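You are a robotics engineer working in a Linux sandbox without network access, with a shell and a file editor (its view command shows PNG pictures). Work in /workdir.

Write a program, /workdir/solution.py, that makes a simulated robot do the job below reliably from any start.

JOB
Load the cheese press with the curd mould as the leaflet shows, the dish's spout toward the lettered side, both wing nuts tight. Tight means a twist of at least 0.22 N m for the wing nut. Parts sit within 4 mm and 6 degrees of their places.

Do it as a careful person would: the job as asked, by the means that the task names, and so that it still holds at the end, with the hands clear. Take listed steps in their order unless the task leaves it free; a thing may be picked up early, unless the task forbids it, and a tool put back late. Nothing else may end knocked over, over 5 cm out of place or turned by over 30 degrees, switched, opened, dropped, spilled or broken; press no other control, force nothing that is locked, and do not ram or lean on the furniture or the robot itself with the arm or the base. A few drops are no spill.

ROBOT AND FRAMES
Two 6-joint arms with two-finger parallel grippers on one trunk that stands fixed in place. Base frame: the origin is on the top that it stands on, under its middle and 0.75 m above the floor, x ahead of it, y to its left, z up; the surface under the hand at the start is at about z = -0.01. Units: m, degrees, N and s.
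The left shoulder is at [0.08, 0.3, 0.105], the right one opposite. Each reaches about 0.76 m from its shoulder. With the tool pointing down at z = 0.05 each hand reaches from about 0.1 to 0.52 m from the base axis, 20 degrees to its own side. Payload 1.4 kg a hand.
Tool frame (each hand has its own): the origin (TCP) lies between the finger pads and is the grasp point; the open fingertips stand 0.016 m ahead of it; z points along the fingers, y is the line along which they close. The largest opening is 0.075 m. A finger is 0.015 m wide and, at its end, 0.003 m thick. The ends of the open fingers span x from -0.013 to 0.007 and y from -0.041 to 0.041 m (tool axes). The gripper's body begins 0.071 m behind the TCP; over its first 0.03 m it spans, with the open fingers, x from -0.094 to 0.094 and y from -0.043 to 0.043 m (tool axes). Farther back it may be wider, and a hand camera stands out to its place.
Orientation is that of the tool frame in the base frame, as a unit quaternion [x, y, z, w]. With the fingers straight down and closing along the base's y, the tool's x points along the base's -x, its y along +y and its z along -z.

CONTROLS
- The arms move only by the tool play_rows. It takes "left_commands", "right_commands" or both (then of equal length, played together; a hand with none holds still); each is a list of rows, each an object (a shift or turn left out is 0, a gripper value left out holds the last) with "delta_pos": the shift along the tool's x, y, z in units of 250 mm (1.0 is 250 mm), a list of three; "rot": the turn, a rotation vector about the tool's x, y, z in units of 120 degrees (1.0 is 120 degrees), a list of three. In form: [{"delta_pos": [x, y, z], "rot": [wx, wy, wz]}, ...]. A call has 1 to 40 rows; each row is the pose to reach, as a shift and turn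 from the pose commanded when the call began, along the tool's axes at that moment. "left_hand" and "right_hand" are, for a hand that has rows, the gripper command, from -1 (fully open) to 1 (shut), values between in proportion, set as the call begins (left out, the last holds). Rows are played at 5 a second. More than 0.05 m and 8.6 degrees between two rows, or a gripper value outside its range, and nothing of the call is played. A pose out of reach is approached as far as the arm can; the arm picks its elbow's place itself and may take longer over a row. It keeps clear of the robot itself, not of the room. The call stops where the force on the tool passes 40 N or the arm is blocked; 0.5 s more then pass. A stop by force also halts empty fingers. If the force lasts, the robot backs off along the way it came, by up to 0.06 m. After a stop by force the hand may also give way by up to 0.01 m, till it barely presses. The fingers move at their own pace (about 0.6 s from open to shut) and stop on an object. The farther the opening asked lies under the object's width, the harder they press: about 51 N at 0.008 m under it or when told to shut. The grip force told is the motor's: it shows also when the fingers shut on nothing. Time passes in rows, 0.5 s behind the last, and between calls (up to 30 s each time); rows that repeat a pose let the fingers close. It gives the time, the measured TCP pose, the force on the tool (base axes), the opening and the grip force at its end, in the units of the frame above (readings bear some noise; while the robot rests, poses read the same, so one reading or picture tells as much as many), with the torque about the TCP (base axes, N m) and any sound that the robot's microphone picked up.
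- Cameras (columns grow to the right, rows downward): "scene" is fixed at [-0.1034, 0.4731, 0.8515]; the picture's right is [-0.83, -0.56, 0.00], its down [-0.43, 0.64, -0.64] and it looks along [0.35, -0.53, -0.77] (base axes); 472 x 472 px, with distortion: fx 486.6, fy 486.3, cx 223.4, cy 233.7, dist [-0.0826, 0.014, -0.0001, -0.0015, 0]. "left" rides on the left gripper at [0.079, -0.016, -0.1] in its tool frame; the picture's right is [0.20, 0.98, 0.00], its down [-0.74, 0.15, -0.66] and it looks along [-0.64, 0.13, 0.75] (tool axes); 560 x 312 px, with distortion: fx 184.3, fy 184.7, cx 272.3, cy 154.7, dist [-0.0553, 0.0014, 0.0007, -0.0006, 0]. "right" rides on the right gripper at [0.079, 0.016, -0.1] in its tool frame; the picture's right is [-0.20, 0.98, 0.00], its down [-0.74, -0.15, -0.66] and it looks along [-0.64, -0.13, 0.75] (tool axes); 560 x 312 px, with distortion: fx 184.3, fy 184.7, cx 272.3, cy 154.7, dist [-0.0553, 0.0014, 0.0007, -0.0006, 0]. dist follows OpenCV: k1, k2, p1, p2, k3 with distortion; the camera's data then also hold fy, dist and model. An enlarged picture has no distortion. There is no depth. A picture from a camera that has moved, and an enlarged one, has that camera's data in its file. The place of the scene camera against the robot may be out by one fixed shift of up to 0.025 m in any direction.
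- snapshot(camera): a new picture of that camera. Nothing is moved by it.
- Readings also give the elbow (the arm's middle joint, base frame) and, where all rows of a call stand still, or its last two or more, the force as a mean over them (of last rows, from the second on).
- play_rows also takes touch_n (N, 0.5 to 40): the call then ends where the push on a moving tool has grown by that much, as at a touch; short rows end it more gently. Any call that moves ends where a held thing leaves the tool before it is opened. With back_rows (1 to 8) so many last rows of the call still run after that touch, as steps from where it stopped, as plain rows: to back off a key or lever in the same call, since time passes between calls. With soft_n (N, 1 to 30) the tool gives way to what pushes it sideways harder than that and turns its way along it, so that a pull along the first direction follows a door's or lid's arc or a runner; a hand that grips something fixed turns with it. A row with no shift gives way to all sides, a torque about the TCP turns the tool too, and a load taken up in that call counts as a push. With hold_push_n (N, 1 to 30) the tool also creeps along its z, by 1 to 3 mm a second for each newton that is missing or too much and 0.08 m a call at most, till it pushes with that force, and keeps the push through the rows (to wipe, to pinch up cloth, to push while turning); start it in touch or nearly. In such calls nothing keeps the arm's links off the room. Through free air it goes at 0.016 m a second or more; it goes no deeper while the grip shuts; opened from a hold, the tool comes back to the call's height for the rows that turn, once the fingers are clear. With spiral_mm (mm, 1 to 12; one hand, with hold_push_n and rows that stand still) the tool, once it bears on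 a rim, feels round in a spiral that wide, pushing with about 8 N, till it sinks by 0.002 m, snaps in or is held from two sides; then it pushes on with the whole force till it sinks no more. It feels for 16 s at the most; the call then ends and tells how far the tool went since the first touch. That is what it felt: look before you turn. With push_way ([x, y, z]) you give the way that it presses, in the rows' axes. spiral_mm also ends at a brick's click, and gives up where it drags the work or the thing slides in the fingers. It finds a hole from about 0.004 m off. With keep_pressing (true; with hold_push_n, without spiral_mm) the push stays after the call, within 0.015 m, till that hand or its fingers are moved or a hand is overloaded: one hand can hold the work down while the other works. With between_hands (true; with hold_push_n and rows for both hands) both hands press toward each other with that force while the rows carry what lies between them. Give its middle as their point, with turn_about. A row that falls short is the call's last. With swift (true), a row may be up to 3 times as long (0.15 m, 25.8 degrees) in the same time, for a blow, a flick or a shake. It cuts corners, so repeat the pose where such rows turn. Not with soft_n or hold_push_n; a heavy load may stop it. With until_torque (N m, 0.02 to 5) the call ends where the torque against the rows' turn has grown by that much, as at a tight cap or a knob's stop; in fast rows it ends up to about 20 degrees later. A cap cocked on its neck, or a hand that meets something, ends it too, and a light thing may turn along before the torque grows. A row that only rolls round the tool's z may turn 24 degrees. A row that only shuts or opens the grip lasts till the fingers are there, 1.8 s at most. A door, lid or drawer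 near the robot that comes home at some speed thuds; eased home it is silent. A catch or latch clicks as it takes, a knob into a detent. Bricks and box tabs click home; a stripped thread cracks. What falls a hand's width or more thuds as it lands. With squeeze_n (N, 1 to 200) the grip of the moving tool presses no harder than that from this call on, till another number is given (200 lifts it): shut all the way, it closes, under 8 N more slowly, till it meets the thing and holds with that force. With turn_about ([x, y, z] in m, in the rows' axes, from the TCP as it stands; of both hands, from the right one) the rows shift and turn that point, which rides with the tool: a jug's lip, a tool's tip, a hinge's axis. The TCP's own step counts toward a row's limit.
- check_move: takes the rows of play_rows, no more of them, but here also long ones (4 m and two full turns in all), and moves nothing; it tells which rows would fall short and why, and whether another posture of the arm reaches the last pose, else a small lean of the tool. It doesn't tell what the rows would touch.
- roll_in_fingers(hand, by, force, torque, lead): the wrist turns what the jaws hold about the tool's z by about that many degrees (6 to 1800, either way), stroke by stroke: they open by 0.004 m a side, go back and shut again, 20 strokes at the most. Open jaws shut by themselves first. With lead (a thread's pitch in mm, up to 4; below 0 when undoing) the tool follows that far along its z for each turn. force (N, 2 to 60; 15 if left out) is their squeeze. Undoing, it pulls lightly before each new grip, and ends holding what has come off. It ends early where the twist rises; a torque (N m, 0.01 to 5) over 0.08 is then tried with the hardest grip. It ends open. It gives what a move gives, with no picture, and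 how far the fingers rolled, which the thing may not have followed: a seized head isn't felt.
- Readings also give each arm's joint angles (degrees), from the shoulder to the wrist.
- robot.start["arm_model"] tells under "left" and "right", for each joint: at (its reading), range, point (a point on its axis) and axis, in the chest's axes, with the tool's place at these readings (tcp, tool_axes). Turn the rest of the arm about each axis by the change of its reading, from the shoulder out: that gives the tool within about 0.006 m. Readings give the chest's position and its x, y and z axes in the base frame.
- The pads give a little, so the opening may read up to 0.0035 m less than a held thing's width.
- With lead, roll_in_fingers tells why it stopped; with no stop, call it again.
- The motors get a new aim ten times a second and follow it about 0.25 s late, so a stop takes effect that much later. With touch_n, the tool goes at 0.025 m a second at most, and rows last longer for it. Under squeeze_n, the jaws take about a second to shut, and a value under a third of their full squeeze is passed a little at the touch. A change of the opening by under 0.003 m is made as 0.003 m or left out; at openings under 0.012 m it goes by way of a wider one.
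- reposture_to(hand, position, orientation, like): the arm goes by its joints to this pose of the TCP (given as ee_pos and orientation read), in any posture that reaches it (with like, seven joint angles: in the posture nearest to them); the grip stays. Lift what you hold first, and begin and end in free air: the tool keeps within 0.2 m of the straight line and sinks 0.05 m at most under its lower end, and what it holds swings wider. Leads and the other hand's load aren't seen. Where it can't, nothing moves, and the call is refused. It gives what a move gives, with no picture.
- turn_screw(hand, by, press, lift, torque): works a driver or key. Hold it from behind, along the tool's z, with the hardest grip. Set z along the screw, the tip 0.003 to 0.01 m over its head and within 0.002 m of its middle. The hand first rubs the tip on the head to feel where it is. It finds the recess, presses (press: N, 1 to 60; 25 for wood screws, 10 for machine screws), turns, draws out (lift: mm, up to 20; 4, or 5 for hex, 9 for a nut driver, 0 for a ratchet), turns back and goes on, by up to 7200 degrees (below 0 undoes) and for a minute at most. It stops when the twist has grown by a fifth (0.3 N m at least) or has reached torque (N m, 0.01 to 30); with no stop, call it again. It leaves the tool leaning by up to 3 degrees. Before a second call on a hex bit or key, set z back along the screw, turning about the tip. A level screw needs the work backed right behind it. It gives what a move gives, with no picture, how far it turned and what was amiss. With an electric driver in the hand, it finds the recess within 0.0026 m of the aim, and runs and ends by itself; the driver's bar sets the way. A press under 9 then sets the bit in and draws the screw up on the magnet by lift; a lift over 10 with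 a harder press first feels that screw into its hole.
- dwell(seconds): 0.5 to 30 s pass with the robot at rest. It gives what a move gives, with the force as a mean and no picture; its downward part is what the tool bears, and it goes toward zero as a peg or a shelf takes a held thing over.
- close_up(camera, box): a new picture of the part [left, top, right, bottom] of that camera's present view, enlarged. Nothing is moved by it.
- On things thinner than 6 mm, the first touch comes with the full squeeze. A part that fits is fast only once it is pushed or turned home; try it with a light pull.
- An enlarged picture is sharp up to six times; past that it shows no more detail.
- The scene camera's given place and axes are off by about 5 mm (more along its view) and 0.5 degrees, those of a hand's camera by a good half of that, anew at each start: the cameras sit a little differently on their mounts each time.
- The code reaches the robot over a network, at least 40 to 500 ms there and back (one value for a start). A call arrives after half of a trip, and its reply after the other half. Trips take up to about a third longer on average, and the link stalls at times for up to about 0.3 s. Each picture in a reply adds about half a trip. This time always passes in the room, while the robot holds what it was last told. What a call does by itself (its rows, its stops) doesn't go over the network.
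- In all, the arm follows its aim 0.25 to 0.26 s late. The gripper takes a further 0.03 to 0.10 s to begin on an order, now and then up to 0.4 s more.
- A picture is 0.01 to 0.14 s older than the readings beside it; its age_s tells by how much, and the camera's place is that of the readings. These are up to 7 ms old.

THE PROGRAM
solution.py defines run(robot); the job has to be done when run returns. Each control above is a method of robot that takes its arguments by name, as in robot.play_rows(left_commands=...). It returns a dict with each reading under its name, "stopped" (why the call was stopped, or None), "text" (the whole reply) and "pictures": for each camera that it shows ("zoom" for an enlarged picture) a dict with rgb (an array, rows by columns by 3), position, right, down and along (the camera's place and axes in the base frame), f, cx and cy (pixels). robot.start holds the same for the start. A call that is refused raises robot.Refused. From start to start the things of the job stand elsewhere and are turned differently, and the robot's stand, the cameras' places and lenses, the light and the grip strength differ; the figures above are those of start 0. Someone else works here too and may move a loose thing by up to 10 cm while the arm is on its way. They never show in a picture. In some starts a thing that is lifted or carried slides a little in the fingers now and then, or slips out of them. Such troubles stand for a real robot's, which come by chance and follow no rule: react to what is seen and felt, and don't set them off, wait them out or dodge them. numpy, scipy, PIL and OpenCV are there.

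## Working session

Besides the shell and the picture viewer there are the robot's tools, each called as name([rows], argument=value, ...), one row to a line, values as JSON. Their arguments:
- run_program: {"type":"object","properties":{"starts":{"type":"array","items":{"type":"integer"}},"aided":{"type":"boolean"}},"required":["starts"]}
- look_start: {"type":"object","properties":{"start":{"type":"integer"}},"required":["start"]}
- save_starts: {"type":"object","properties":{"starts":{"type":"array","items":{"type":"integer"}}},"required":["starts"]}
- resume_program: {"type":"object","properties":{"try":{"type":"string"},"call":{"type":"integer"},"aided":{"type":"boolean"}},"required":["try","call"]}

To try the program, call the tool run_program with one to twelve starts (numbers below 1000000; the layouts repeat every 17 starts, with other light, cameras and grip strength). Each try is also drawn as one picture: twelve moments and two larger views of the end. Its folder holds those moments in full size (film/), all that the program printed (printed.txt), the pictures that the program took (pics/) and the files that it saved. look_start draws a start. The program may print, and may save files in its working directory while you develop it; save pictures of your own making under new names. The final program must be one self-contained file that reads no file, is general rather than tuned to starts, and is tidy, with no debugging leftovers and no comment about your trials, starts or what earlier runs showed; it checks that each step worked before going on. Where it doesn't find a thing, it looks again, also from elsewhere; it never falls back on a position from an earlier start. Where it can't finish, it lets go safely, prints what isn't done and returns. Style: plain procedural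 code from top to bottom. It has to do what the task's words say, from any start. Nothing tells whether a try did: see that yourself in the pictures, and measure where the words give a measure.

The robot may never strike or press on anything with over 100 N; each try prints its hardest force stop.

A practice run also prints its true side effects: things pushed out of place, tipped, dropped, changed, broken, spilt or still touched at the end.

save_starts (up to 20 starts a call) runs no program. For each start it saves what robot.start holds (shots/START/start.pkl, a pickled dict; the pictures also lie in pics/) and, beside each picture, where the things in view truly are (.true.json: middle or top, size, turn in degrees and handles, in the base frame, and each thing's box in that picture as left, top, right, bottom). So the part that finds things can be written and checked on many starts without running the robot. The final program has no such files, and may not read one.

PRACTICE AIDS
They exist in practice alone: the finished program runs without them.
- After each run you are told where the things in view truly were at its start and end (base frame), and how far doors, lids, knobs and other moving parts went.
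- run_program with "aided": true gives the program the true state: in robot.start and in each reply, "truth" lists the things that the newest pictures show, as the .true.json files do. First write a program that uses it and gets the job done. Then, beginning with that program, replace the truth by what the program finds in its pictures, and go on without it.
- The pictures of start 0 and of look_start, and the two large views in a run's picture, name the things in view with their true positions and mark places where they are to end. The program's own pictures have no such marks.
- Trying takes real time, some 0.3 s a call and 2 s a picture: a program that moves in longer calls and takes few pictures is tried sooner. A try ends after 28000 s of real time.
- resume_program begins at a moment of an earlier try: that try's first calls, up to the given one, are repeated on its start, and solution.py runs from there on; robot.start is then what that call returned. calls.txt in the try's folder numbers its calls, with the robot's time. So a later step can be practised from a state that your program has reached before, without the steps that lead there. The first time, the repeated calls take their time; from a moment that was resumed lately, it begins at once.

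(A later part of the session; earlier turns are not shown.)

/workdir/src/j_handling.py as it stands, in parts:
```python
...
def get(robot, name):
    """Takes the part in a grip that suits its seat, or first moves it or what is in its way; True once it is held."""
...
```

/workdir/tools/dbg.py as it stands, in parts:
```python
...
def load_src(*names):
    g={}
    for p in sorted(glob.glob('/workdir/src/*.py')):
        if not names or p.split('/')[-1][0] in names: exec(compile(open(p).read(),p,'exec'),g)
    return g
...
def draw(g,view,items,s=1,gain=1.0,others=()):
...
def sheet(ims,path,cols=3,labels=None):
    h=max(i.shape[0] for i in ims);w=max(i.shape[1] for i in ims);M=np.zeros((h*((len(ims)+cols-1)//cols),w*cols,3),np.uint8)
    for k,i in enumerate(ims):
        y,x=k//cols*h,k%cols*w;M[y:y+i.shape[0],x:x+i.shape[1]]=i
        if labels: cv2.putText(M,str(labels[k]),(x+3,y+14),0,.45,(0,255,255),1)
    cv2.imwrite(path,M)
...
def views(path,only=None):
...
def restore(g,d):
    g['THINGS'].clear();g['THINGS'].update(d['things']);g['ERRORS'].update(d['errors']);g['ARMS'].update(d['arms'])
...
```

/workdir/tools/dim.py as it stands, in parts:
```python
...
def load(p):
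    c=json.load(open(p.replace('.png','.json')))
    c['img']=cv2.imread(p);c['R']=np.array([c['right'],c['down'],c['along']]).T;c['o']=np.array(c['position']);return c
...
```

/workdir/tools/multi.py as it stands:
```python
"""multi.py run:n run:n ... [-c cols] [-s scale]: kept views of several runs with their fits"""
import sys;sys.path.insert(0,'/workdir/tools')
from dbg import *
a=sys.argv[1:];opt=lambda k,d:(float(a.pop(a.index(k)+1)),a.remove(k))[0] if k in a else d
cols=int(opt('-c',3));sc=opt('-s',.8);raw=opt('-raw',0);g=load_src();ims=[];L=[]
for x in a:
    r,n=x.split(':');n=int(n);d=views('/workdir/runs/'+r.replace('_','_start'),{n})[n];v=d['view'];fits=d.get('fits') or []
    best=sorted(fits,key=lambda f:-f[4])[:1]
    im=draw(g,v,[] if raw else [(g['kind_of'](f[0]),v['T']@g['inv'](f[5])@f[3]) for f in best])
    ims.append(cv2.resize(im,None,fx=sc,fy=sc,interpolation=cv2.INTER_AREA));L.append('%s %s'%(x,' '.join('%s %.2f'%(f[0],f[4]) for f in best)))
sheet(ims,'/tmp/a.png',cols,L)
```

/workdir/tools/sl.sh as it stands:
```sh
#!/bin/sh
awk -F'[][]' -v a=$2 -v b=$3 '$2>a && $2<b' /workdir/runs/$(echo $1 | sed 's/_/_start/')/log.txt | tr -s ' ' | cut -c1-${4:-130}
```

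```bash
cd /workdir && cat tools/dbg.py dev/trace.py; ls runs* 2>/dev/null | tail -3; ls
```

```text
import json,pickle,glob,sys
def load_src(*names):
    g={}
    for p in sorted(glob.glob('/workdir/src/*.py')):
        if not names or p.split('/')[-1][0] in names: exec(compile(open(p).read(),p,'exec'),g)
    return g
import numpy as np,cv2
np.set_printoptions(precision=4,suppress=True,linewidth=160)
def picture(p):
    c=json.load(open(p.replace('.png','.json')));c['rgb']=cv2.imread(p)[...,::-1].copy();return c
def draw(g,view,items,s=1,gain=1.0,others=()):
    im=np.clip(view['rgb'][...,::-1]*255*gain,0,255).astype(np.uint8)
    im=cv2.resize(im,None,fx=s,fy=s,interpolation=cv2.INTER_CUBIC)
    cols=[(0,0,255),(0,255,0),(255,255,0),(255,0,255),(0,255,255),(255,128,0),(0,128,255),(255,255,255)]
    for k,(b,T) in enumerate(items):
        b=g['SHAPES'][b] if isinstance(b,str) else b
        for p in (g['traced'](view,b,T,others)[1]+.5)*s-.5:
            x,y=int(round(p[0])),int(round(p[1]));im[y:y+(2 if s>1 else 1),x:x+2]=cols[k%8]
    return im
def sheet(ims,path,cols=3,labels=None):
    h=max(i.shape[0] for i in ims);w=max(i.shape[1] for i in ims);M=np.zeros((h*((len(ims)+cols-1)//cols),w*cols,3),np.uint8)
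    for k,i in enumerate(ims):
        y,x=k//cols*h,k%cols*w;M[y:y+i.shape[0],x:x+i.shape[1]]=i
        if labels: cv2.putText(M,str(labels[k]),(x+3,y+14),0,.45,(0,255,255),1)
    cv2.imwrite(path,M)
def truth(s):
    T={}
    for c in('scene','left','right'):
        for t in json.load(open(f'/workdir/shots/{s%17}/pics/000_{c}.true.json'))['things']: T[(t['name'],tuple(t['centre']))]=t
    return list(T.values())

def plot(series,title='',size=(320,260)):
    W,H=size;im=np.full((H,W,3),255,np.uint8)
    X=np.concatenate([s[0] for s in series]);Y=np.concatenate([s[1] for s in series])
    lo=np.array([X.min(),Y.min()]);hi=np.array([X.max(),Y.max()])+1e-9
    f=lambda x,y:(int(36+(x-lo[0])/(hi[0]-lo[0])*(W-44)),int(H-18-(y-lo[1])/(hi[1]-lo[1])*(H-34)))
    for a in(0,1):
        st=10**np.floor(np.log10((hi[a]-lo[a])/2));st*=2 if (hi[a]-lo[a])/st>10 else 1
        for v in np.arange(np.ceil(lo[a]/st),hi[a]/st)*st:
            p,q=(f(v,lo[1]),f(v,hi[1])) if a==0 else (f(lo[0],v),f(hi[0],v))
            cv2.line(im,p,q,(150,150,150) if abs(v)<1e-9 else (225,225,225));cv2.putText(im,'%g'%round(v,5),(p[0]-8,H-4) if a==0 else (1,p[1]+3),0,.32,(0,0,0))
    cols=[(0,0,220),(0,150,0),(220,0,0),(200,0,200),(0,150,200),(0,0,0)]
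    for k,s in enumerate(series):
        P=[f(x,y) for x,y in zip(s[0],s[1])]
        for p in P: cv2.circle(im,p,2,cols[k%6],-1)
        if len(s)>2: cv2.polylines(im,[np.array(P)],False,cols[k%6])
    cv2.putText(im,title,(40,11),0,.4,(0,0,0));return im

def views(path,only=None):
    V=pickle.load(open(path if path.endswith('pkl') else path+'/views.pkl','rb'))
    for k,d in enumerate(V):
        if only is not None and k not in only: continue
        v=d['view'];im=d.pop('rgb')
        if im.ndim<3: im=cv2.imdecode(im,1)
        v.setdefault('open',np.ones((1,1),np.float32))
        v['rgb']=im.astype(np.float32)/255
        v['lab']=cv2.GaussianBlur(cv2.cvtColor(v['rgb'],cv2.COLOR_RGB2LAB),(0,0),0.9)
    return V
def restore(g,d):
    g['THINGS'].clear();g['THINGS'].update(d['things']);g['ERRORS'].update(d['errors']);g['ARMS'].update(d['arms'])
KIND={'whey dish':'dish','curd mould':'mould','follower plate':'follower','pressure block':'block','press bar':'bar','wing nut':'nut','cheese press leaflet':'leaflet'}
EXTRA={12:[dict(name='wing nut',centre=[.055,.079,.006],yaw=-120)],16:[dict(name='wing nut',centre=[.261,-.151,.009],yaw=7)]}
def true_poses(g,s):
    out=[]
    for t in truth(s)+EXTRA.get(s%17,[]):
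        k=KIND[t['name']];T=g['shift'](*t['centre'][:2])@g['turn'](z=t['yaw']-(90 if k in('dish','bar') else 0))
        if k=='dish': T=T@g['shift'](-.015)
        out.append((k,T))
    return out
def mm(g): return (np.asarray(g)*[1e3,1e3,1e3,1,1,1][:len(g)]).round(1)
def survey_run(s): return '/workdir/runs/%s_start%d'%('010' if s<9 else '011',s)
import functools,copy
DEPTH=[0]
def tr(name,show):
    f=globals()[name]
    @functools.wraps(f)
    def w(*a,**k):
        DEPTH[0]+=1
        try: r=f(*a,**k)
        finally: DEPTH[0]-=1
        try:
            s=show(r,*a,**k)
            if s is not None: log(' '*DEPTH[0]+name,s)
        except Exception: log('trace',name,traceback.format_exc())
        return r
    globals()[name]=w
def pose(T): return '%s y%.1f t%.1f'%(mm(T[:3,3]),yaw_of(T),tilt_of(T))
def _pic(r,robot,camera,*a,**k):
    r['n']=len(VIEWS);keep(camera,r,fits=[]);return None
tr('close_up',_pic);tr('snapshot',_pic)
def _fit(r,views,name,T,cov,*a,**k):
    for v in views: VIEWS[v['n']]['fits'].append((name,T,cov,r[0],r[1],v['T']))
    return '#%s %s share %.2f step %s'%(','.join(str(v['n']) for v in views),name,r[1],mm(gap(T,r[0])))
tr('fit_part',_fit)
tr('fit_press',lambda r,views,cov:_fit(r,views,'press',THINGS['press'],cov))
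CALLS=[0]
def _note(r,reply):
    CALLS[0]+=1
    if reply.get('stopped'): return 'STOP %s | %s'%(reply['stopped'],reply['text'][:300].replace('\n',' '))
    for k in reply:
        if 'sound' in k and reply[k]: return 'SOUND %s'%reply[k]
tr('note',_note)
def F(h): return 'F%s'%np.round(NOW[h+'_contact_force'])
tr('settle',lambda r,robot,h,T,*a,**k:'%s off %.1f %s'%(h,r*1e3,mm(gap(T,tool(h)))))
tr('glide',lambda r,robot,h,T,*a,**k:'%s %s miss %s %s'%(h,r,mm(gap(T,tool(h))),F(h)))
tr('ease',lambda r,robot,h,q,free=True,**k:None if free else '%s miss %s %s'%(h,mm(gap(tool(h,q),tool(h))),F(h)))
tr('travel',lambda r,robot,h,q,*a,**k:'%s q%s miss %s'%(h,q.round(0),mm(gap(tool(h,q),tool(h)))))
tr('jaws',lambda r,robot,h,o,*a,**k:'%s %.3f -> %.4f %.0fN call %d'%(h,o,ARMS[h]['opening'],NOW[h+'_grip_force'],CALLS[0]))
tr('check_hold',lambda r,robot,h,*a,**k:'%s part %s'%(r,pose(inv(THINGS['press'])@tool(h)@ARMS[h]['hold'])))
tr('observe',lambda r,h,n,*a,**k:'%s %s %s'%(n,r,pose(inv(THINGS['press'])@THINGS[n])))
tr('recognise',lambda r,v,n,T:'%s %s %s'%(v['camera'],n,[(k,pose(THINGS[k])) for k in THINGS if standing(k)==n]))
tr('raised',lambda r,n:'%s %.1f %s'%(n,r[0],r[1] is not None and pose(r[1])))
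tr('speckle',lambda r,v,T:'%.3f'%r)
tr('tip_up',lambda r,robot:'done')
tr('find_press',lambda r,robot,c:'%s %s %s'%(c,r,[(k,pose(T)) for k,T in THINGS.items()]))
tr('sight_press',lambda r,robot,h,*a:'%s %s'%(r,ERRORS['mean'][ARMS[h]['offsets']].round(1)))
tr('best_grip',lambda r,n,*a,**k:'%s %.1f %s b%.0f o%.0f'%(n,r[0],r[1],np.degrees(np.arcsin(r[2][2,0])),r[3]*1e3))
tr('take',lambda r,robot,n,*a:'%s %s'%(n,r))
tr('sink',lambda r,robot,h,seat,d:'%s lifted %.1f of %.0f'%(r,1e3*lifted(h,seat),1e3*d))
tr('stir',lambda r,robot,h,T,rad:'%s %s'%(mm(gap(T,pose_of(ARMS[h]['load']))),F(h)))
tr('shows_seated',lambda r,robot,h,n:'%s %s %s'%(n,r,[t for t in truths() if n in t[0]]))
tr('stopover',lambda r,n:'%s %.1f %s'%(n,r[0],r[1] is not None and pose(r[1])))
tr('forget',lambda r,n:n)
tr('lookout',lambda r,h,T:'%s'%mm(gap(T,tool(h,r)@ARMS[h]['hold'])))
def _init(self,*a): log('TROUBLE',*a);Exception.__init__(self,*a)
Trouble.__init__=_init
tr('steady',lambda r,robot,h,a:ARMS[h]['halt'])
def checkpoint(tag):
    log('CHECKPOINT',tag,'call',CALLS[0]-1)
    pickle.dump(dict(ARMS=ARMS,ERRORS=ERRORS,THINGS=THINGS,CAMERAS={k:dict(v,lab=v['lab'][...,:0],rgb=None) for k,v in CAMERAS.items()},PLACED=PLACED),open('state_%s.pkl'%tag.replace(' ','_'),'wb'))
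def resume(robot,path):
    S=pickle.load(open(path,'rb'))
    for k,v in S.items(): globals()[k].extend(v) if k=='PLACED' else globals()[k].update(v)
    note(robot.start)
def truths():
    return [(t['name'],t['centre'],t['yaw']) for t in NOW.get('truth') or []]
tr('shift_bar',lambda r,robot,h,*a:'%s %s %s'%(r,pose(inv(THINGS['press'])@pose_of('bar')),[t for t in truths() if 'bar' in t[0]]))
tr('sight_rod',lambda r,robot,h,*a:'part %s'%pose(inv(THINGS['press'])@tool(h)@ARMS[h]['hold']))
tr('shut_on',lambda r,*a:None if r else 'False')
046_start80
046_start81
046_start82
dev
log.txt
pics
runs
shots
solution.py
src
start0
tools
```

```bash
cd /workdir && cat > /tmp/t67.py <<'E'
import sys; sys.path.insert(0,'tools')
from dbg import *
g=load_src()
idx=[13,14,17,18,19,20,21,22]
V=views('runs/046_start67',idx)
ims=[];lab=[]
for k in idx:
    d=V[k]; restore(g,d); v=d['view']
    for name,T,cov,fit,share,vT in d['fits']:
        if name!='dish': continue
        vv=g['past_hand'](v['camera'],v); vv['T']=vT
        _,uv,normal,_=g['traced'](vv,g['SHAPES']['dish'],fit,g['hiders']('dish'))
        L=g['sample'](vv['lab'],(uv-2*normal)[None])[0]
        print(k,name,round(share,2),len(uv),len(g['SHAPES']['dish']['edges']),g['likeness']('dish',L).mean().round(2),L.mean(0).round(0),np.percentile(L[:,0],[10,50,90]).round(0))
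        ims.append(draw(g,vv,[('dish',fit)]));lab.append(k)
sheet(ims,'/tmp/a.png',3,lab)
E
python3 /tmp/t67.py; tools/sl.sh 046_80 790 815 200
```

```text
13 dish 0.47 192 390 0.3 [32. -2.  3.] [21. 29. 45.]
14 dish 0.45 194 390 0.32 [33. -2.  3.] [23. 31. 45.]
17 dish 0.49 189 390 0.29 [32. -2.  3.] [20. 30. 44.]
18 dish 0.46 195 390 0.36 [34. -2.  3.] [23. 32. 46.]
19 dish 0.5 187 390 0.35 [34. -2.  3.] [22. 32. 48.]
20 dish 0.47 194 390 0.37 [35. -2.  3.] [24. 34. 48.]
21 dish 0.46 220 390 0.55 [41. -3.  2.] [23. 38. 64.]
22 dish 0.49 191 390 0.33 [33. -2.  3.] [22. 31. 46.]
[ 794.7] travel left q[ 84. -26. 127. 55. 70. -44.] miss [-1.7 0.4 -1. 0.6 -0.1 0. ]
[ 794.7] fit_part #150 first nut share 0.48 step [-6.1 -4.6 5.4 -0.9 1.2 -0.9]
[ 794.7] observe first nut True [-240.7 21.8 -0.1] y61.1 t0.1
[ 794.7] settle left off 5.6 [ 1.9 3.2 -6.2 1.5 -1.3 1. ]
[ 794.7] fit_part #151 first nut share 0.48 step [ 0.4 1. 0.5 -0.1 0.2 0.1]
[ 794.7] observe first nut True [-240.3 22.3 0.1] y61.0 t0.0
[ 797.5] glide left True miss [ 0.6 0.9 -0.4 0.3 -0.2 -0. ] F[-2. -0. 2.]
[ 797.5] settle left off 1.2 [ 0.6 0.9 -0.4 0.3 -0.2 -0. ]
[ 797.5] fit_part #152 first nut share 0.44 step [ 0.1 -0.8 0.4 -0.2 0.1 -0.2]
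[ 797.5] observe first nut True [-240.2 22.3 0. ] y60.9 t0.0
[ 798.9] glide left True miss [ 1.3 -1.1 1.6 0.3 0. 0.1] F[-1. -0. 2.]
[ 798.9] settle left off 1.9 [ 1.3 -1.1 1.6 0.3 0. 0.1]
[ 800.8] glide left True miss [-0.4 -0.5 -1.5 0. 0.2 -0.1] F[ 1. -1. 2.]
[ 800.8] settle left off 1.1 [-0.4 -0.5 -1.5 0. 0.2 -0.1]
[ 800.8] fit_part #153 first nut share 0.43 step [-1.7 0. 0.4 -0.3 0.2 0.1]
[ 800.8] observe first nut False [-240.2 22.3 0. ] y60.9 t0.0
[ 800.8] fit_part #154 first nut share 0.42 step [-2. -0. 0.5 -0.2 0.2 -0.2]
[ 800.8] observe first nut False [-240.2 22.3 0. ] y60.9 t0.0
[ 803.1] jaws left 0.000 -> 0.0138 59N call 342
[ 805.5] glide left True miss [-1.5 0.7 1.3 -0.6 0.1 -0.1] F[ 1. 0. -3.]
[ 805.5] fit_part #155 first nut share 0.33 step [ 0.6 0.6 -0.7 0.8 1.2 -4.5]
[ 805.5] fit_part #156 first nut share 0.42 step [-3.8 -4.4 2.4 4.9 -3. 2.5]
[ 805.5] fit_part #157 first nut share 0.41 step [-4.5 -4.8 2.1 5.4 -2.8 2.2]
[ 805.5] check_hold False part [-240.9 22. 41.4] y60.8 t0.6
[ 809.4] glide left True miss [-0.9 -0.4 -0.5 0.1 0.3 -0.7] F[ 1. -1. 2.]
[ 810.8] jaws left 0.042 -> 0.0419 0N call 348
[ 812.7] glide left True miss [ 0.5 -1.2 0.3 -0.4 -0.1 -0.1] F[ 2. 0. -2.]
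[ 812.7] take first nut False
[ 812.7] best_grip first nut 4.2 left b-30 o36
[ 814.0] jaws left 0.036 -> 0.0359 0N call 350
[ 814.0] permitted left False
[ 814.0] best_grip first nut 7.0 left b-40 o42
[ 814.0] stopover first nut 8.0 [270. 360. 0.] y135.0 t0.0
```

View /tmp/a.png

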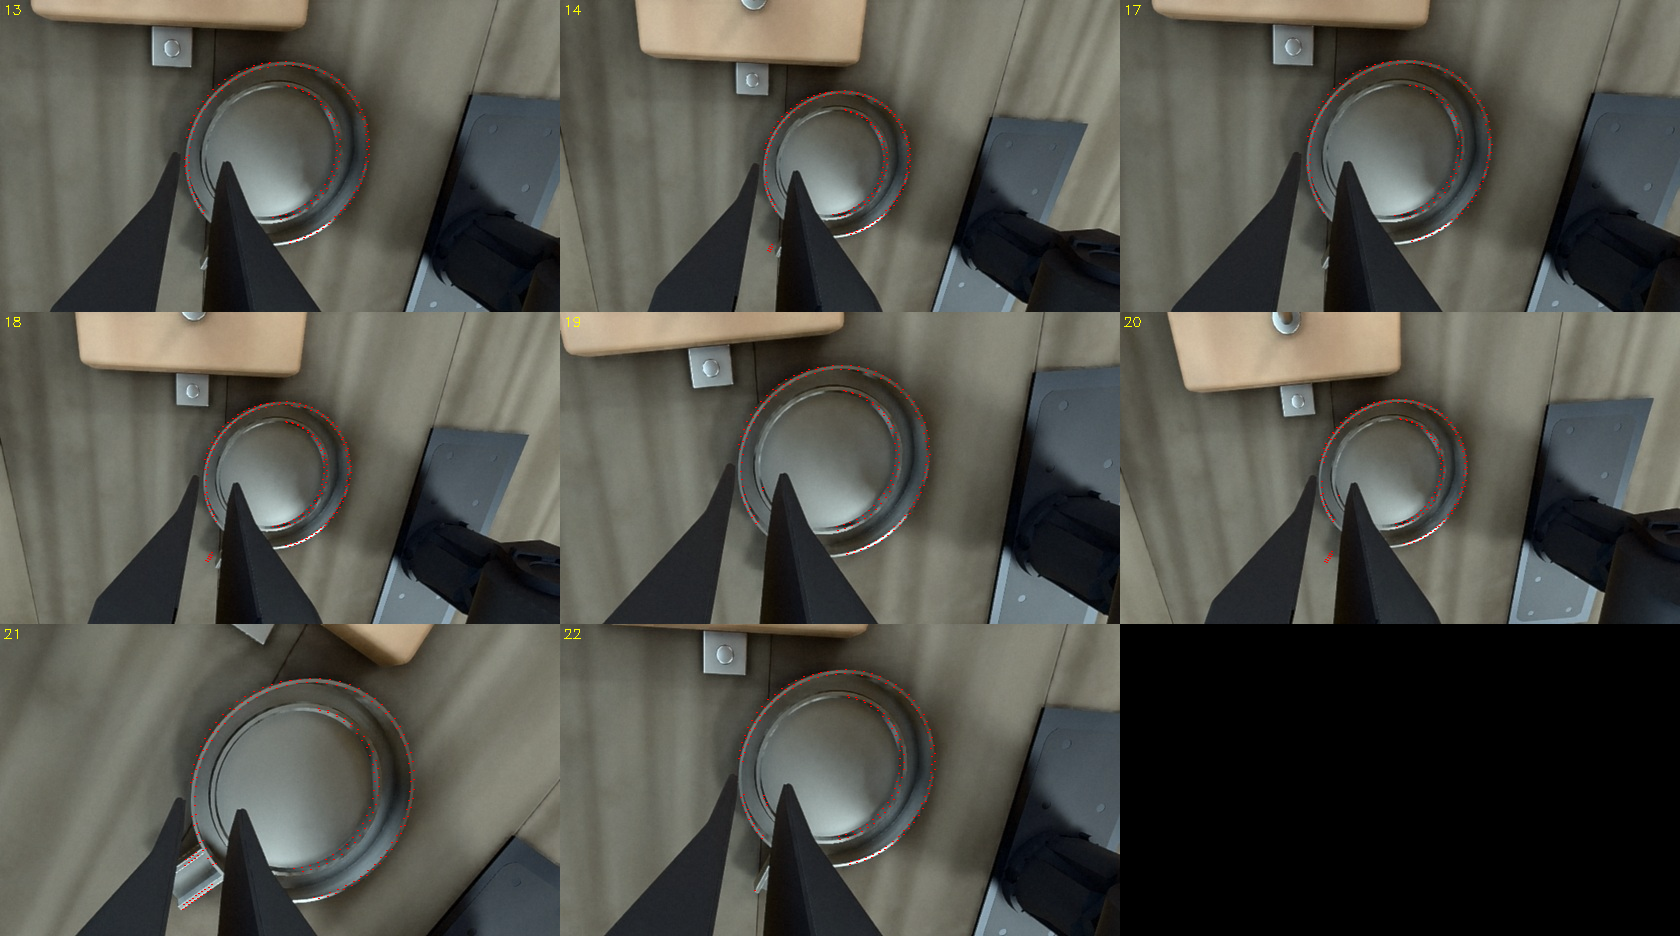

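```bash
cd /workdir && sed -e "s/idx=.*/idx=[150,152,153,154,155,156]/; s/046_start67/046_start80/; s/name!='dish'/name!='first nut'/; s/\['dish'\]/['nut']/; s/('dish',L)/('nut',L)/; s/('dish',fit)/('nut',fit)/; s/('dish')/('first nut')/" /tmp/t67.py > /tmp/t80.py; sed -i "s/vv=g\['past_hand'\](v\['camera'\],v)/vv=g['posed'](v['camera'],v)/" /tmp/t80.py; python3 /tmp/t80.py
```

```text
150 first nut 0.48 143 212 0.43 [21.  8. 21.] [ 6. 20. 34.]
152 first nut 0.44 139 212 0.39 [19.  7. 20.] [ 4. 19. 30.]
153 first nut 0.43 129 212 0.26 [17.  6. 17.] [10. 16. 26.]
154 first nut 0.42 128 212 0.24 [16.  6. 17.] [ 8. 14. 29.]
155 first nut 0.33 125 212 0.43 [26.  7. 16.] [ 9. 27. 36.]
156 first nut 0.42 95 212 0.26 [18.  6. 15.] [ 4. 21. 29.]
```

View /tmp/a.png

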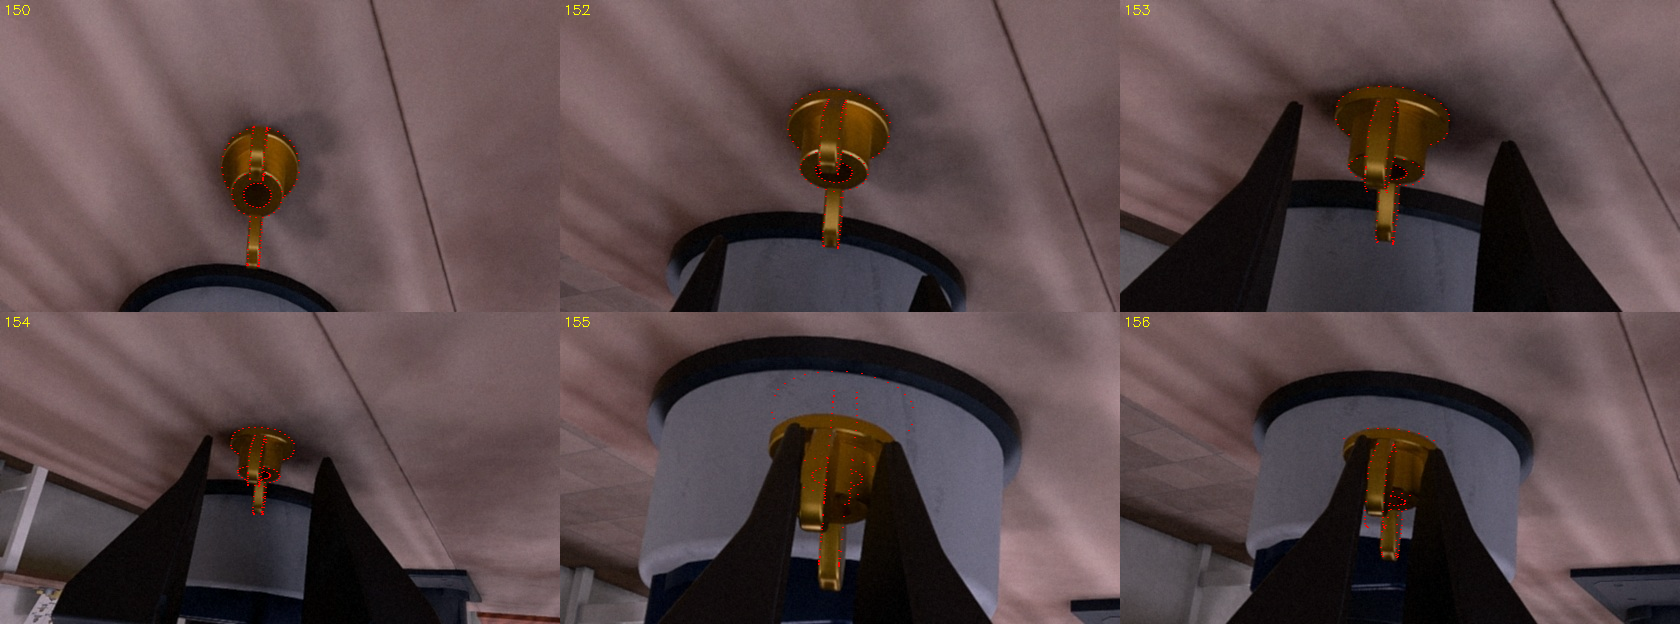

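```bash
cd /workdir && ls runs | awk -F_ '{print $1}' | sort | uniq -c | tail -14; du -sh runs; cat > /tmp/lk.py <<'E'
import sys,glob,os; sys.path.insert(0,'tools')
from dbg import *
g=load_src()
out=[]
for r in sorted(glob.glob(sys.argv[1])):
    if not os.path.exists(r+'/views.pkl'): continue
    try: V=pickle.load(open(r+'/views.pkl','rb'))
    except Exception as e: print(r,e); continue
    for k,d in enumerate(V):
        fits=[f for f in d.get('fits',[]) if f[0]!='press']
        if not fits: continue
        v=d['view'];im=d['rgb']
        if im.ndim<3: im=cv2.imdecode(im,1)
        v=dict(v);v.setdefault('open',np.ones((1,1),np.float32));v['rgb']=im.astype(np.float32)/255
        v['lab']=cv2.GaussianBlur(cv2.cvtColor(v['rgb'],cv2.COLOR_RGB2LAB),(0,0),0.9)
        restore(g,d)
        for name,T,cov,fit,share,vT in fits:
            kind=g['kind_of'](name)
            if kind not in g['SURE'] or share<g['SURE'][kind]-0.1: continue
            vv=dict(v,T=vT)
            try: _,uv,normal,_=g['traced'](vv,g['SHAPES'][kind],fit,g['hiders'](name))
            except Exception as e: continue
            if len(uv)<0.15*len(g['SHAPES'][kind]['edges']): continue
            L=g['sample'](vv['lab'],(uv-2*normal)[None])[0]
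            out.append(dict(run=r,k=k,kind=kind,share=share,L=L.astype(np.float16),cam=v['camera'],fit=fit,vT=vT,cov=cov,n=len(uv),med=np.median(v['lab'][::8,::8].reshape(-1,3),0)))
pickle.dump(out,open(sys.argv[2],'wb'));print(len(out))
E
(python3 /tmp/lk.py 'runs/046*' /tmp/lk1.pkl & python3 /tmp/lk.py 'runs/04[0-2]*' /tmp/lk2.pkl; wait)
```

```text
     12 032
     10 033
     12 034
      1 035
     12 036
     12 037
     12 038
     10 040
      1 041
      1 042
      1 043
      1 044
     10 045
     12 046
13G	runs
288
2094
```

```bash
cd /workdir && (python3 /tmp/lk.py 'runs/037*' /tmp/lk3.pkl & python3 /tmp/lk.py 'runs/036*' /tmp/lk4.pkl; wait); cat > /tmp/lk2.py <<'E'
import sys,glob,os; sys.path.insert(0,'tools')
from dbg import *
g=load_src()
O=sum([pickle.load(open(f'/tmp/lk{k}.pkl','rb')) for k in (1,2,3,4)],[])
for o in O: o['lk']=g['likeness'](o['kind'],o['L'].astype(float)).mean()
for kind in sorted({o['kind'] for o in O}):
    for sc in (0,1):
        X=np.array([o['lk'] for o in O if o['kind']==kind and (o['cam']=='scene')==sc])
        if len(X): print(kind,'scene' if sc else 'hand',len(X),np.histogram(X,[0,.1,.2,.35,.45,.6,1.01])[0])
bad=[o for o in O if o['lk']<0.38 and o['cam']!='scene']
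for o in bad: print(o['run'][5:],o['k'],o['kind'],round(o['share'],2),round(o['lk'],2),o['L'].astype(float).mean(0).round(0))
E
python3 /tmp/lk2.py
```

```text
2200
1960
bar hand 422 [  0   0   0   0   0 422]
bar scene 72 [ 0  0  0  0 19 53]
block hand 481 [  0   1   0   1  16 463]
block scene 48 [ 0  0  0  0  0 48]
block-lying scene 21 [ 3  2  1  1  1 13]
dish hand 676 [  0   0   4  43 167 462]
dish scene 54 [ 0  0  0  1  0 53]
follower hand 727 [  3   0   3   9  43 669]
follower scene 47 [ 0  0  0  0  0 47]
mould hand 918 [  0   0   1   0  52 865]
mould scene 55 [ 0  0  0  0  0 55]
mould-lying hand 21 [ 1  0  0  0  2 18]
mould-lying scene 77 [ 0  0  0  1  1 75]
nut hand 2809 [   7    3    9   35  228 2527]
nut scene 88 [ 0  0  0  1  4 83]
nut-lying hand 12 [9 0 1 1 0 1]
nut-lying scene 8 [1 3 0 1 0 3]
nut-upturned hand 2 [1 0 0 1 0 0]
nut-upturned scene 4 [0 0 2 0 1 1]
046_start67 13 dish 0.47 0.31 [33. -2.  3.]
046_start67 14 dish 0.45 0.34 [33. -2.  3.]
046_start67 17 dish 0.49 0.3 [32. -2.  2.]
046_start67 18 dish 0.46 0.37 [34. -2.  3.]
046_start67 22 dish 0.49 0.36 [34. -2.  2.]
046_start67 25 dish 0.45 0.35 [35. -3.  2.]
046_start73 106 nut 0.58 0.38 [22.  5. 20.]
046_start74 93 follower 0.46 0.29 [ 11.   2. -12.]
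046_start74 94 follower 0.46 0.32 [ 12.   2. -13.]
046_start75 33 dish 0.53 0.38 [33.  3.  7.]
046_start75 37 dish 0.57 0.35 [32.  3.  6.]
046_start75 37 dish 0.57 0.35 [32.  3.  6.]
046_start75 37 dish 0.57 0.35 [32.  3.  6.]
046_start75 94 follower 0.49 0.33 [ 30.   4. -10.]
046_start80 153 nut 0.43 0.26 [17.  6. 17.]
046_start80 154 nut 0.42 0.24 [16.  6. 17.]
046_start80 156 nut 0.42 0.26 [18.  6. 15.]
046_start80 157 nut 0.41 0.32 [20.  6. 17.]
046_start80 160 nut 0.43 0.35 [20.  6. 19.]
046_start80 161 nut 0.35 0.17 [16.  5. 14.]
046_start80 162 nut 0.37 0.14 [15.  5. 13.]
046_start80 183 nut 0.51 0.34 [22.  8. 17.]
046_start82 204 follower 0.73 0.0 [44. -2.  5.]
046_start82 204 follower 0.72 0.0 [42. -2.  6.]
046_start82 262 follower 0.68 0.0 [39. -1.  6.]
040_start3 214 mould-lying 0.38 0.03 [15.  5. -8.]
040_start67 105 mould 0.42 0.27 [30. -2.  1.]
037_start51 72 block 0.62 0.19 [ 30.   8. -14.]
037_start51 75 block 0.63 0.38 [33.  8. -7.]
037_start54 220 nut 0.47 0.3 [30.  6. 20.]
037_start54 220 nut 0.47 0.3 [30.  6. 20.]
037_start56 27 nut-upturned 0.38 0.09 [40.  2. 14.]
036_start39 137 nut 0.52 0.32 [19.  1. 18.]
036_start43 20 dish 0.52 0.36 [31.  7.  4.]
036_start43 36 dish 0.52 0.34 [31.  9.  6.]
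036_start45 54 follower 0.47 0.37 [ 25.   2. -10.]
036_start45 60 follower 0.48 0.36 [ 27.   2. -10.]
036_start45 149 nut 0.37 0.04 [53. 14. 17.]
036_start45 202 nut-lying 0.35 0.05 [31.  3. 15.]
036_start45 253 nut 0.35 0.02 [34. 10. 16.]
036_start45 267 nut-lying 0.37 0.0 [31.  2.  6.]
036_start45 308 nut-lying 0.3 0.2 [59. 10. 16.]
036_start45 317 nut 0.36 0.12 [50.  5. 16.]
036_start45 344 nut-lying 0.3 0.04 [65. 13. 17.]
036_start45 403 nut-lying 0.49 0.01 [51.  8. 10.]
036_start45 418 nut 0.39 0.01 [38.  9. 14.]
036_start45 421 nut 0.36 0.07 [42.  8.  8.]
036_start45 430 nut-lying 0.31 0.05 [26.  6. 15.]
036_start45 464 nut 0.37 0.02 [34. 10. 16.]
036_start45 466 nut 0.36 0.04 [58. 15. 18.]
036_start45 467 nut-lying 0.32 0.01 [22.  3.  3.]
036_start45 479 nut-lying 0.32 0.04 [39.  5.  8.]
036_start45 516 nut-lying 0.41 0.01 [56.  7. -0.]
036_start45 526 nut 0.37 0.05 [49.  5. 14.]
036_start45 551 nut-lying 0.28 0.02 [43.  2. 15.]
036_start46 23 dish 0.52 0.35 [32.  2.  1.]
036_start46 111 nut 0.43 0.29 [18.  3. 19.]
036_start46 113 nut 0.43 0.35 [19.  3. 20.]
036_start46 115 nut 0.58 0.36 [29.  4. 20.]
036_start48 81 follower 0.49 0.37 [ 24.   1. -12.]
```

```bash
cd /workdir && cat > /tmp/lk3.py <<'E'
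import sys,glob,os; sys.path.insert(0,'tools')
from dbg import *
g=load_src()
O=sum([pickle.load(open(f'/tmp/lk{k}.pkl','rb')) for k in (1,2,3,4)],[])
for o in O:
    L=o['L'].astype(float); o['lk0']=g['likeness'](o['kind'],L).mean()
    k=np.clip(61/(L[:,0].mean()+16),1,1.5)
    o['lk']=g['likeness'](o['kind'],(L+(16,0,0))*k-(16,0,0)).mean()
for kind in sorted({o['kind'] for o in O}):
    for sc in (0,1):
        X=np.array([o['lk'] for o in O if o['kind']==kind and (o['cam']=='scene')==sc])
        if len(X): print(kind,'scene' if sc else 'hand',len(X),np.histogram(X,[0,.1,.2,.25,.35,.45,.6,1.01])[0])
bad=[o for o in O if (0.12<o['lk']<0.42 and o['cam']!='scene') or (o['cam']=='scene' and o['lk0']<.35<o['lk'])]
for o in bad: print(o['run'][5:],o['k'],o['cam'],o['kind'],round(o['share'],2),round(o['lk0'],2),round(o['lk'],2),o['L'].astype(float).mean(0).round(0))
E
python3 /tmp/lk3.py; python3 tools/multi.py 037_51:72 046_75:94 046_82:204 036_45:317 -c 2
```

```text
bar hand 422 [  0   0   0   0   0   0 422]
bar scene 72 [ 0  0  0  0  0 19 53]
block hand 481 [  0   1   0   0   1  16 463]
block scene 48 [ 0  0  0  0  0  0 48]
block-lying scene 21 [ 3  2  0  1  1  1 13]
dish hand 676 [  0   0   0   0   0  90 586]
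dish scene 54 [ 0  0  0  0  0  0 54]
follower hand 727 [  3   0   0   0   0  14 710]
follower scene 47 [ 0  0  0  0  0  0 47]
mould hand 918 [  0   0   0   0   0  41 877]
mould scene 55 [ 0  0  0  0  0  0 55]
mould-lying hand 21 [ 0  1  0  0  0  0 20]
mould-lying scene 77 [ 0  0  0  0  0  1 76]
nut hand 2809 [   5    3    0    0    2   22 2777]
nut scene 88 [ 0  0  0  0  0  2 86]
nut-lying hand 12 [7 0 2 0 1 1 1]
nut-lying scene 8 [1 3 0 0 0 1 3]
nut-upturned hand 2 [0 1 0 0 0 1 0]
nut-upturned scene 4 [0 0 1 1 0 0 2]
046_start80 162 left nut 0.37 0.14 0.42 [15.  5. 13.]
040_start3 214 right mould-lying 0.38 0.03 0.13 [15.  5. -8.]
037_start51 72 right block 0.62 0.19 0.19 [ 30.   8. -14.]
037_start51 75 right block 0.63 0.38 0.37 [33.  8. -7.]
037_start56 27 right nut-upturned 0.38 0.09 0.14 [40.  2. 14.]
036_start45 202 right nut-lying 0.35 0.05 0.24 [31.  3. 15.]
036_start45 308 right nut-lying 0.3 0.2 0.2 [59. 10. 16.]
036_start45 464 right nut 0.37 0.02 0.12 [34. 10. 16.]
```

View /tmp/a.png

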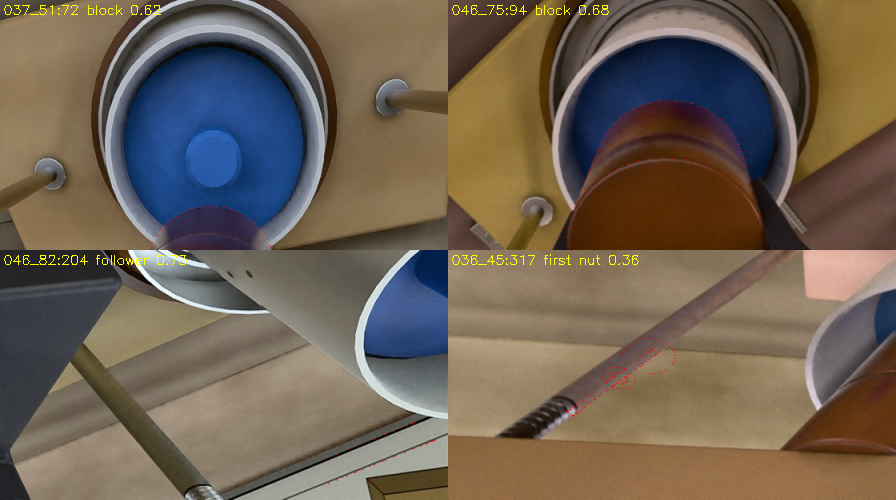

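```bash
cd /workdir && grep -nE "shows_seated|observe (dish|mould|follower) True" runs/046_start82/printed.txt | cut -c1-170 | sed -n 1,60p; tail -5 runs/046_start82/printed.txt | cut -c1-200
```

```text
Stopped, because the follower is nowhere to be seen. Not done: placing the follower, placing the block, placing the bar, placing the first nut, placing the second nut, tightening the nuts.
```

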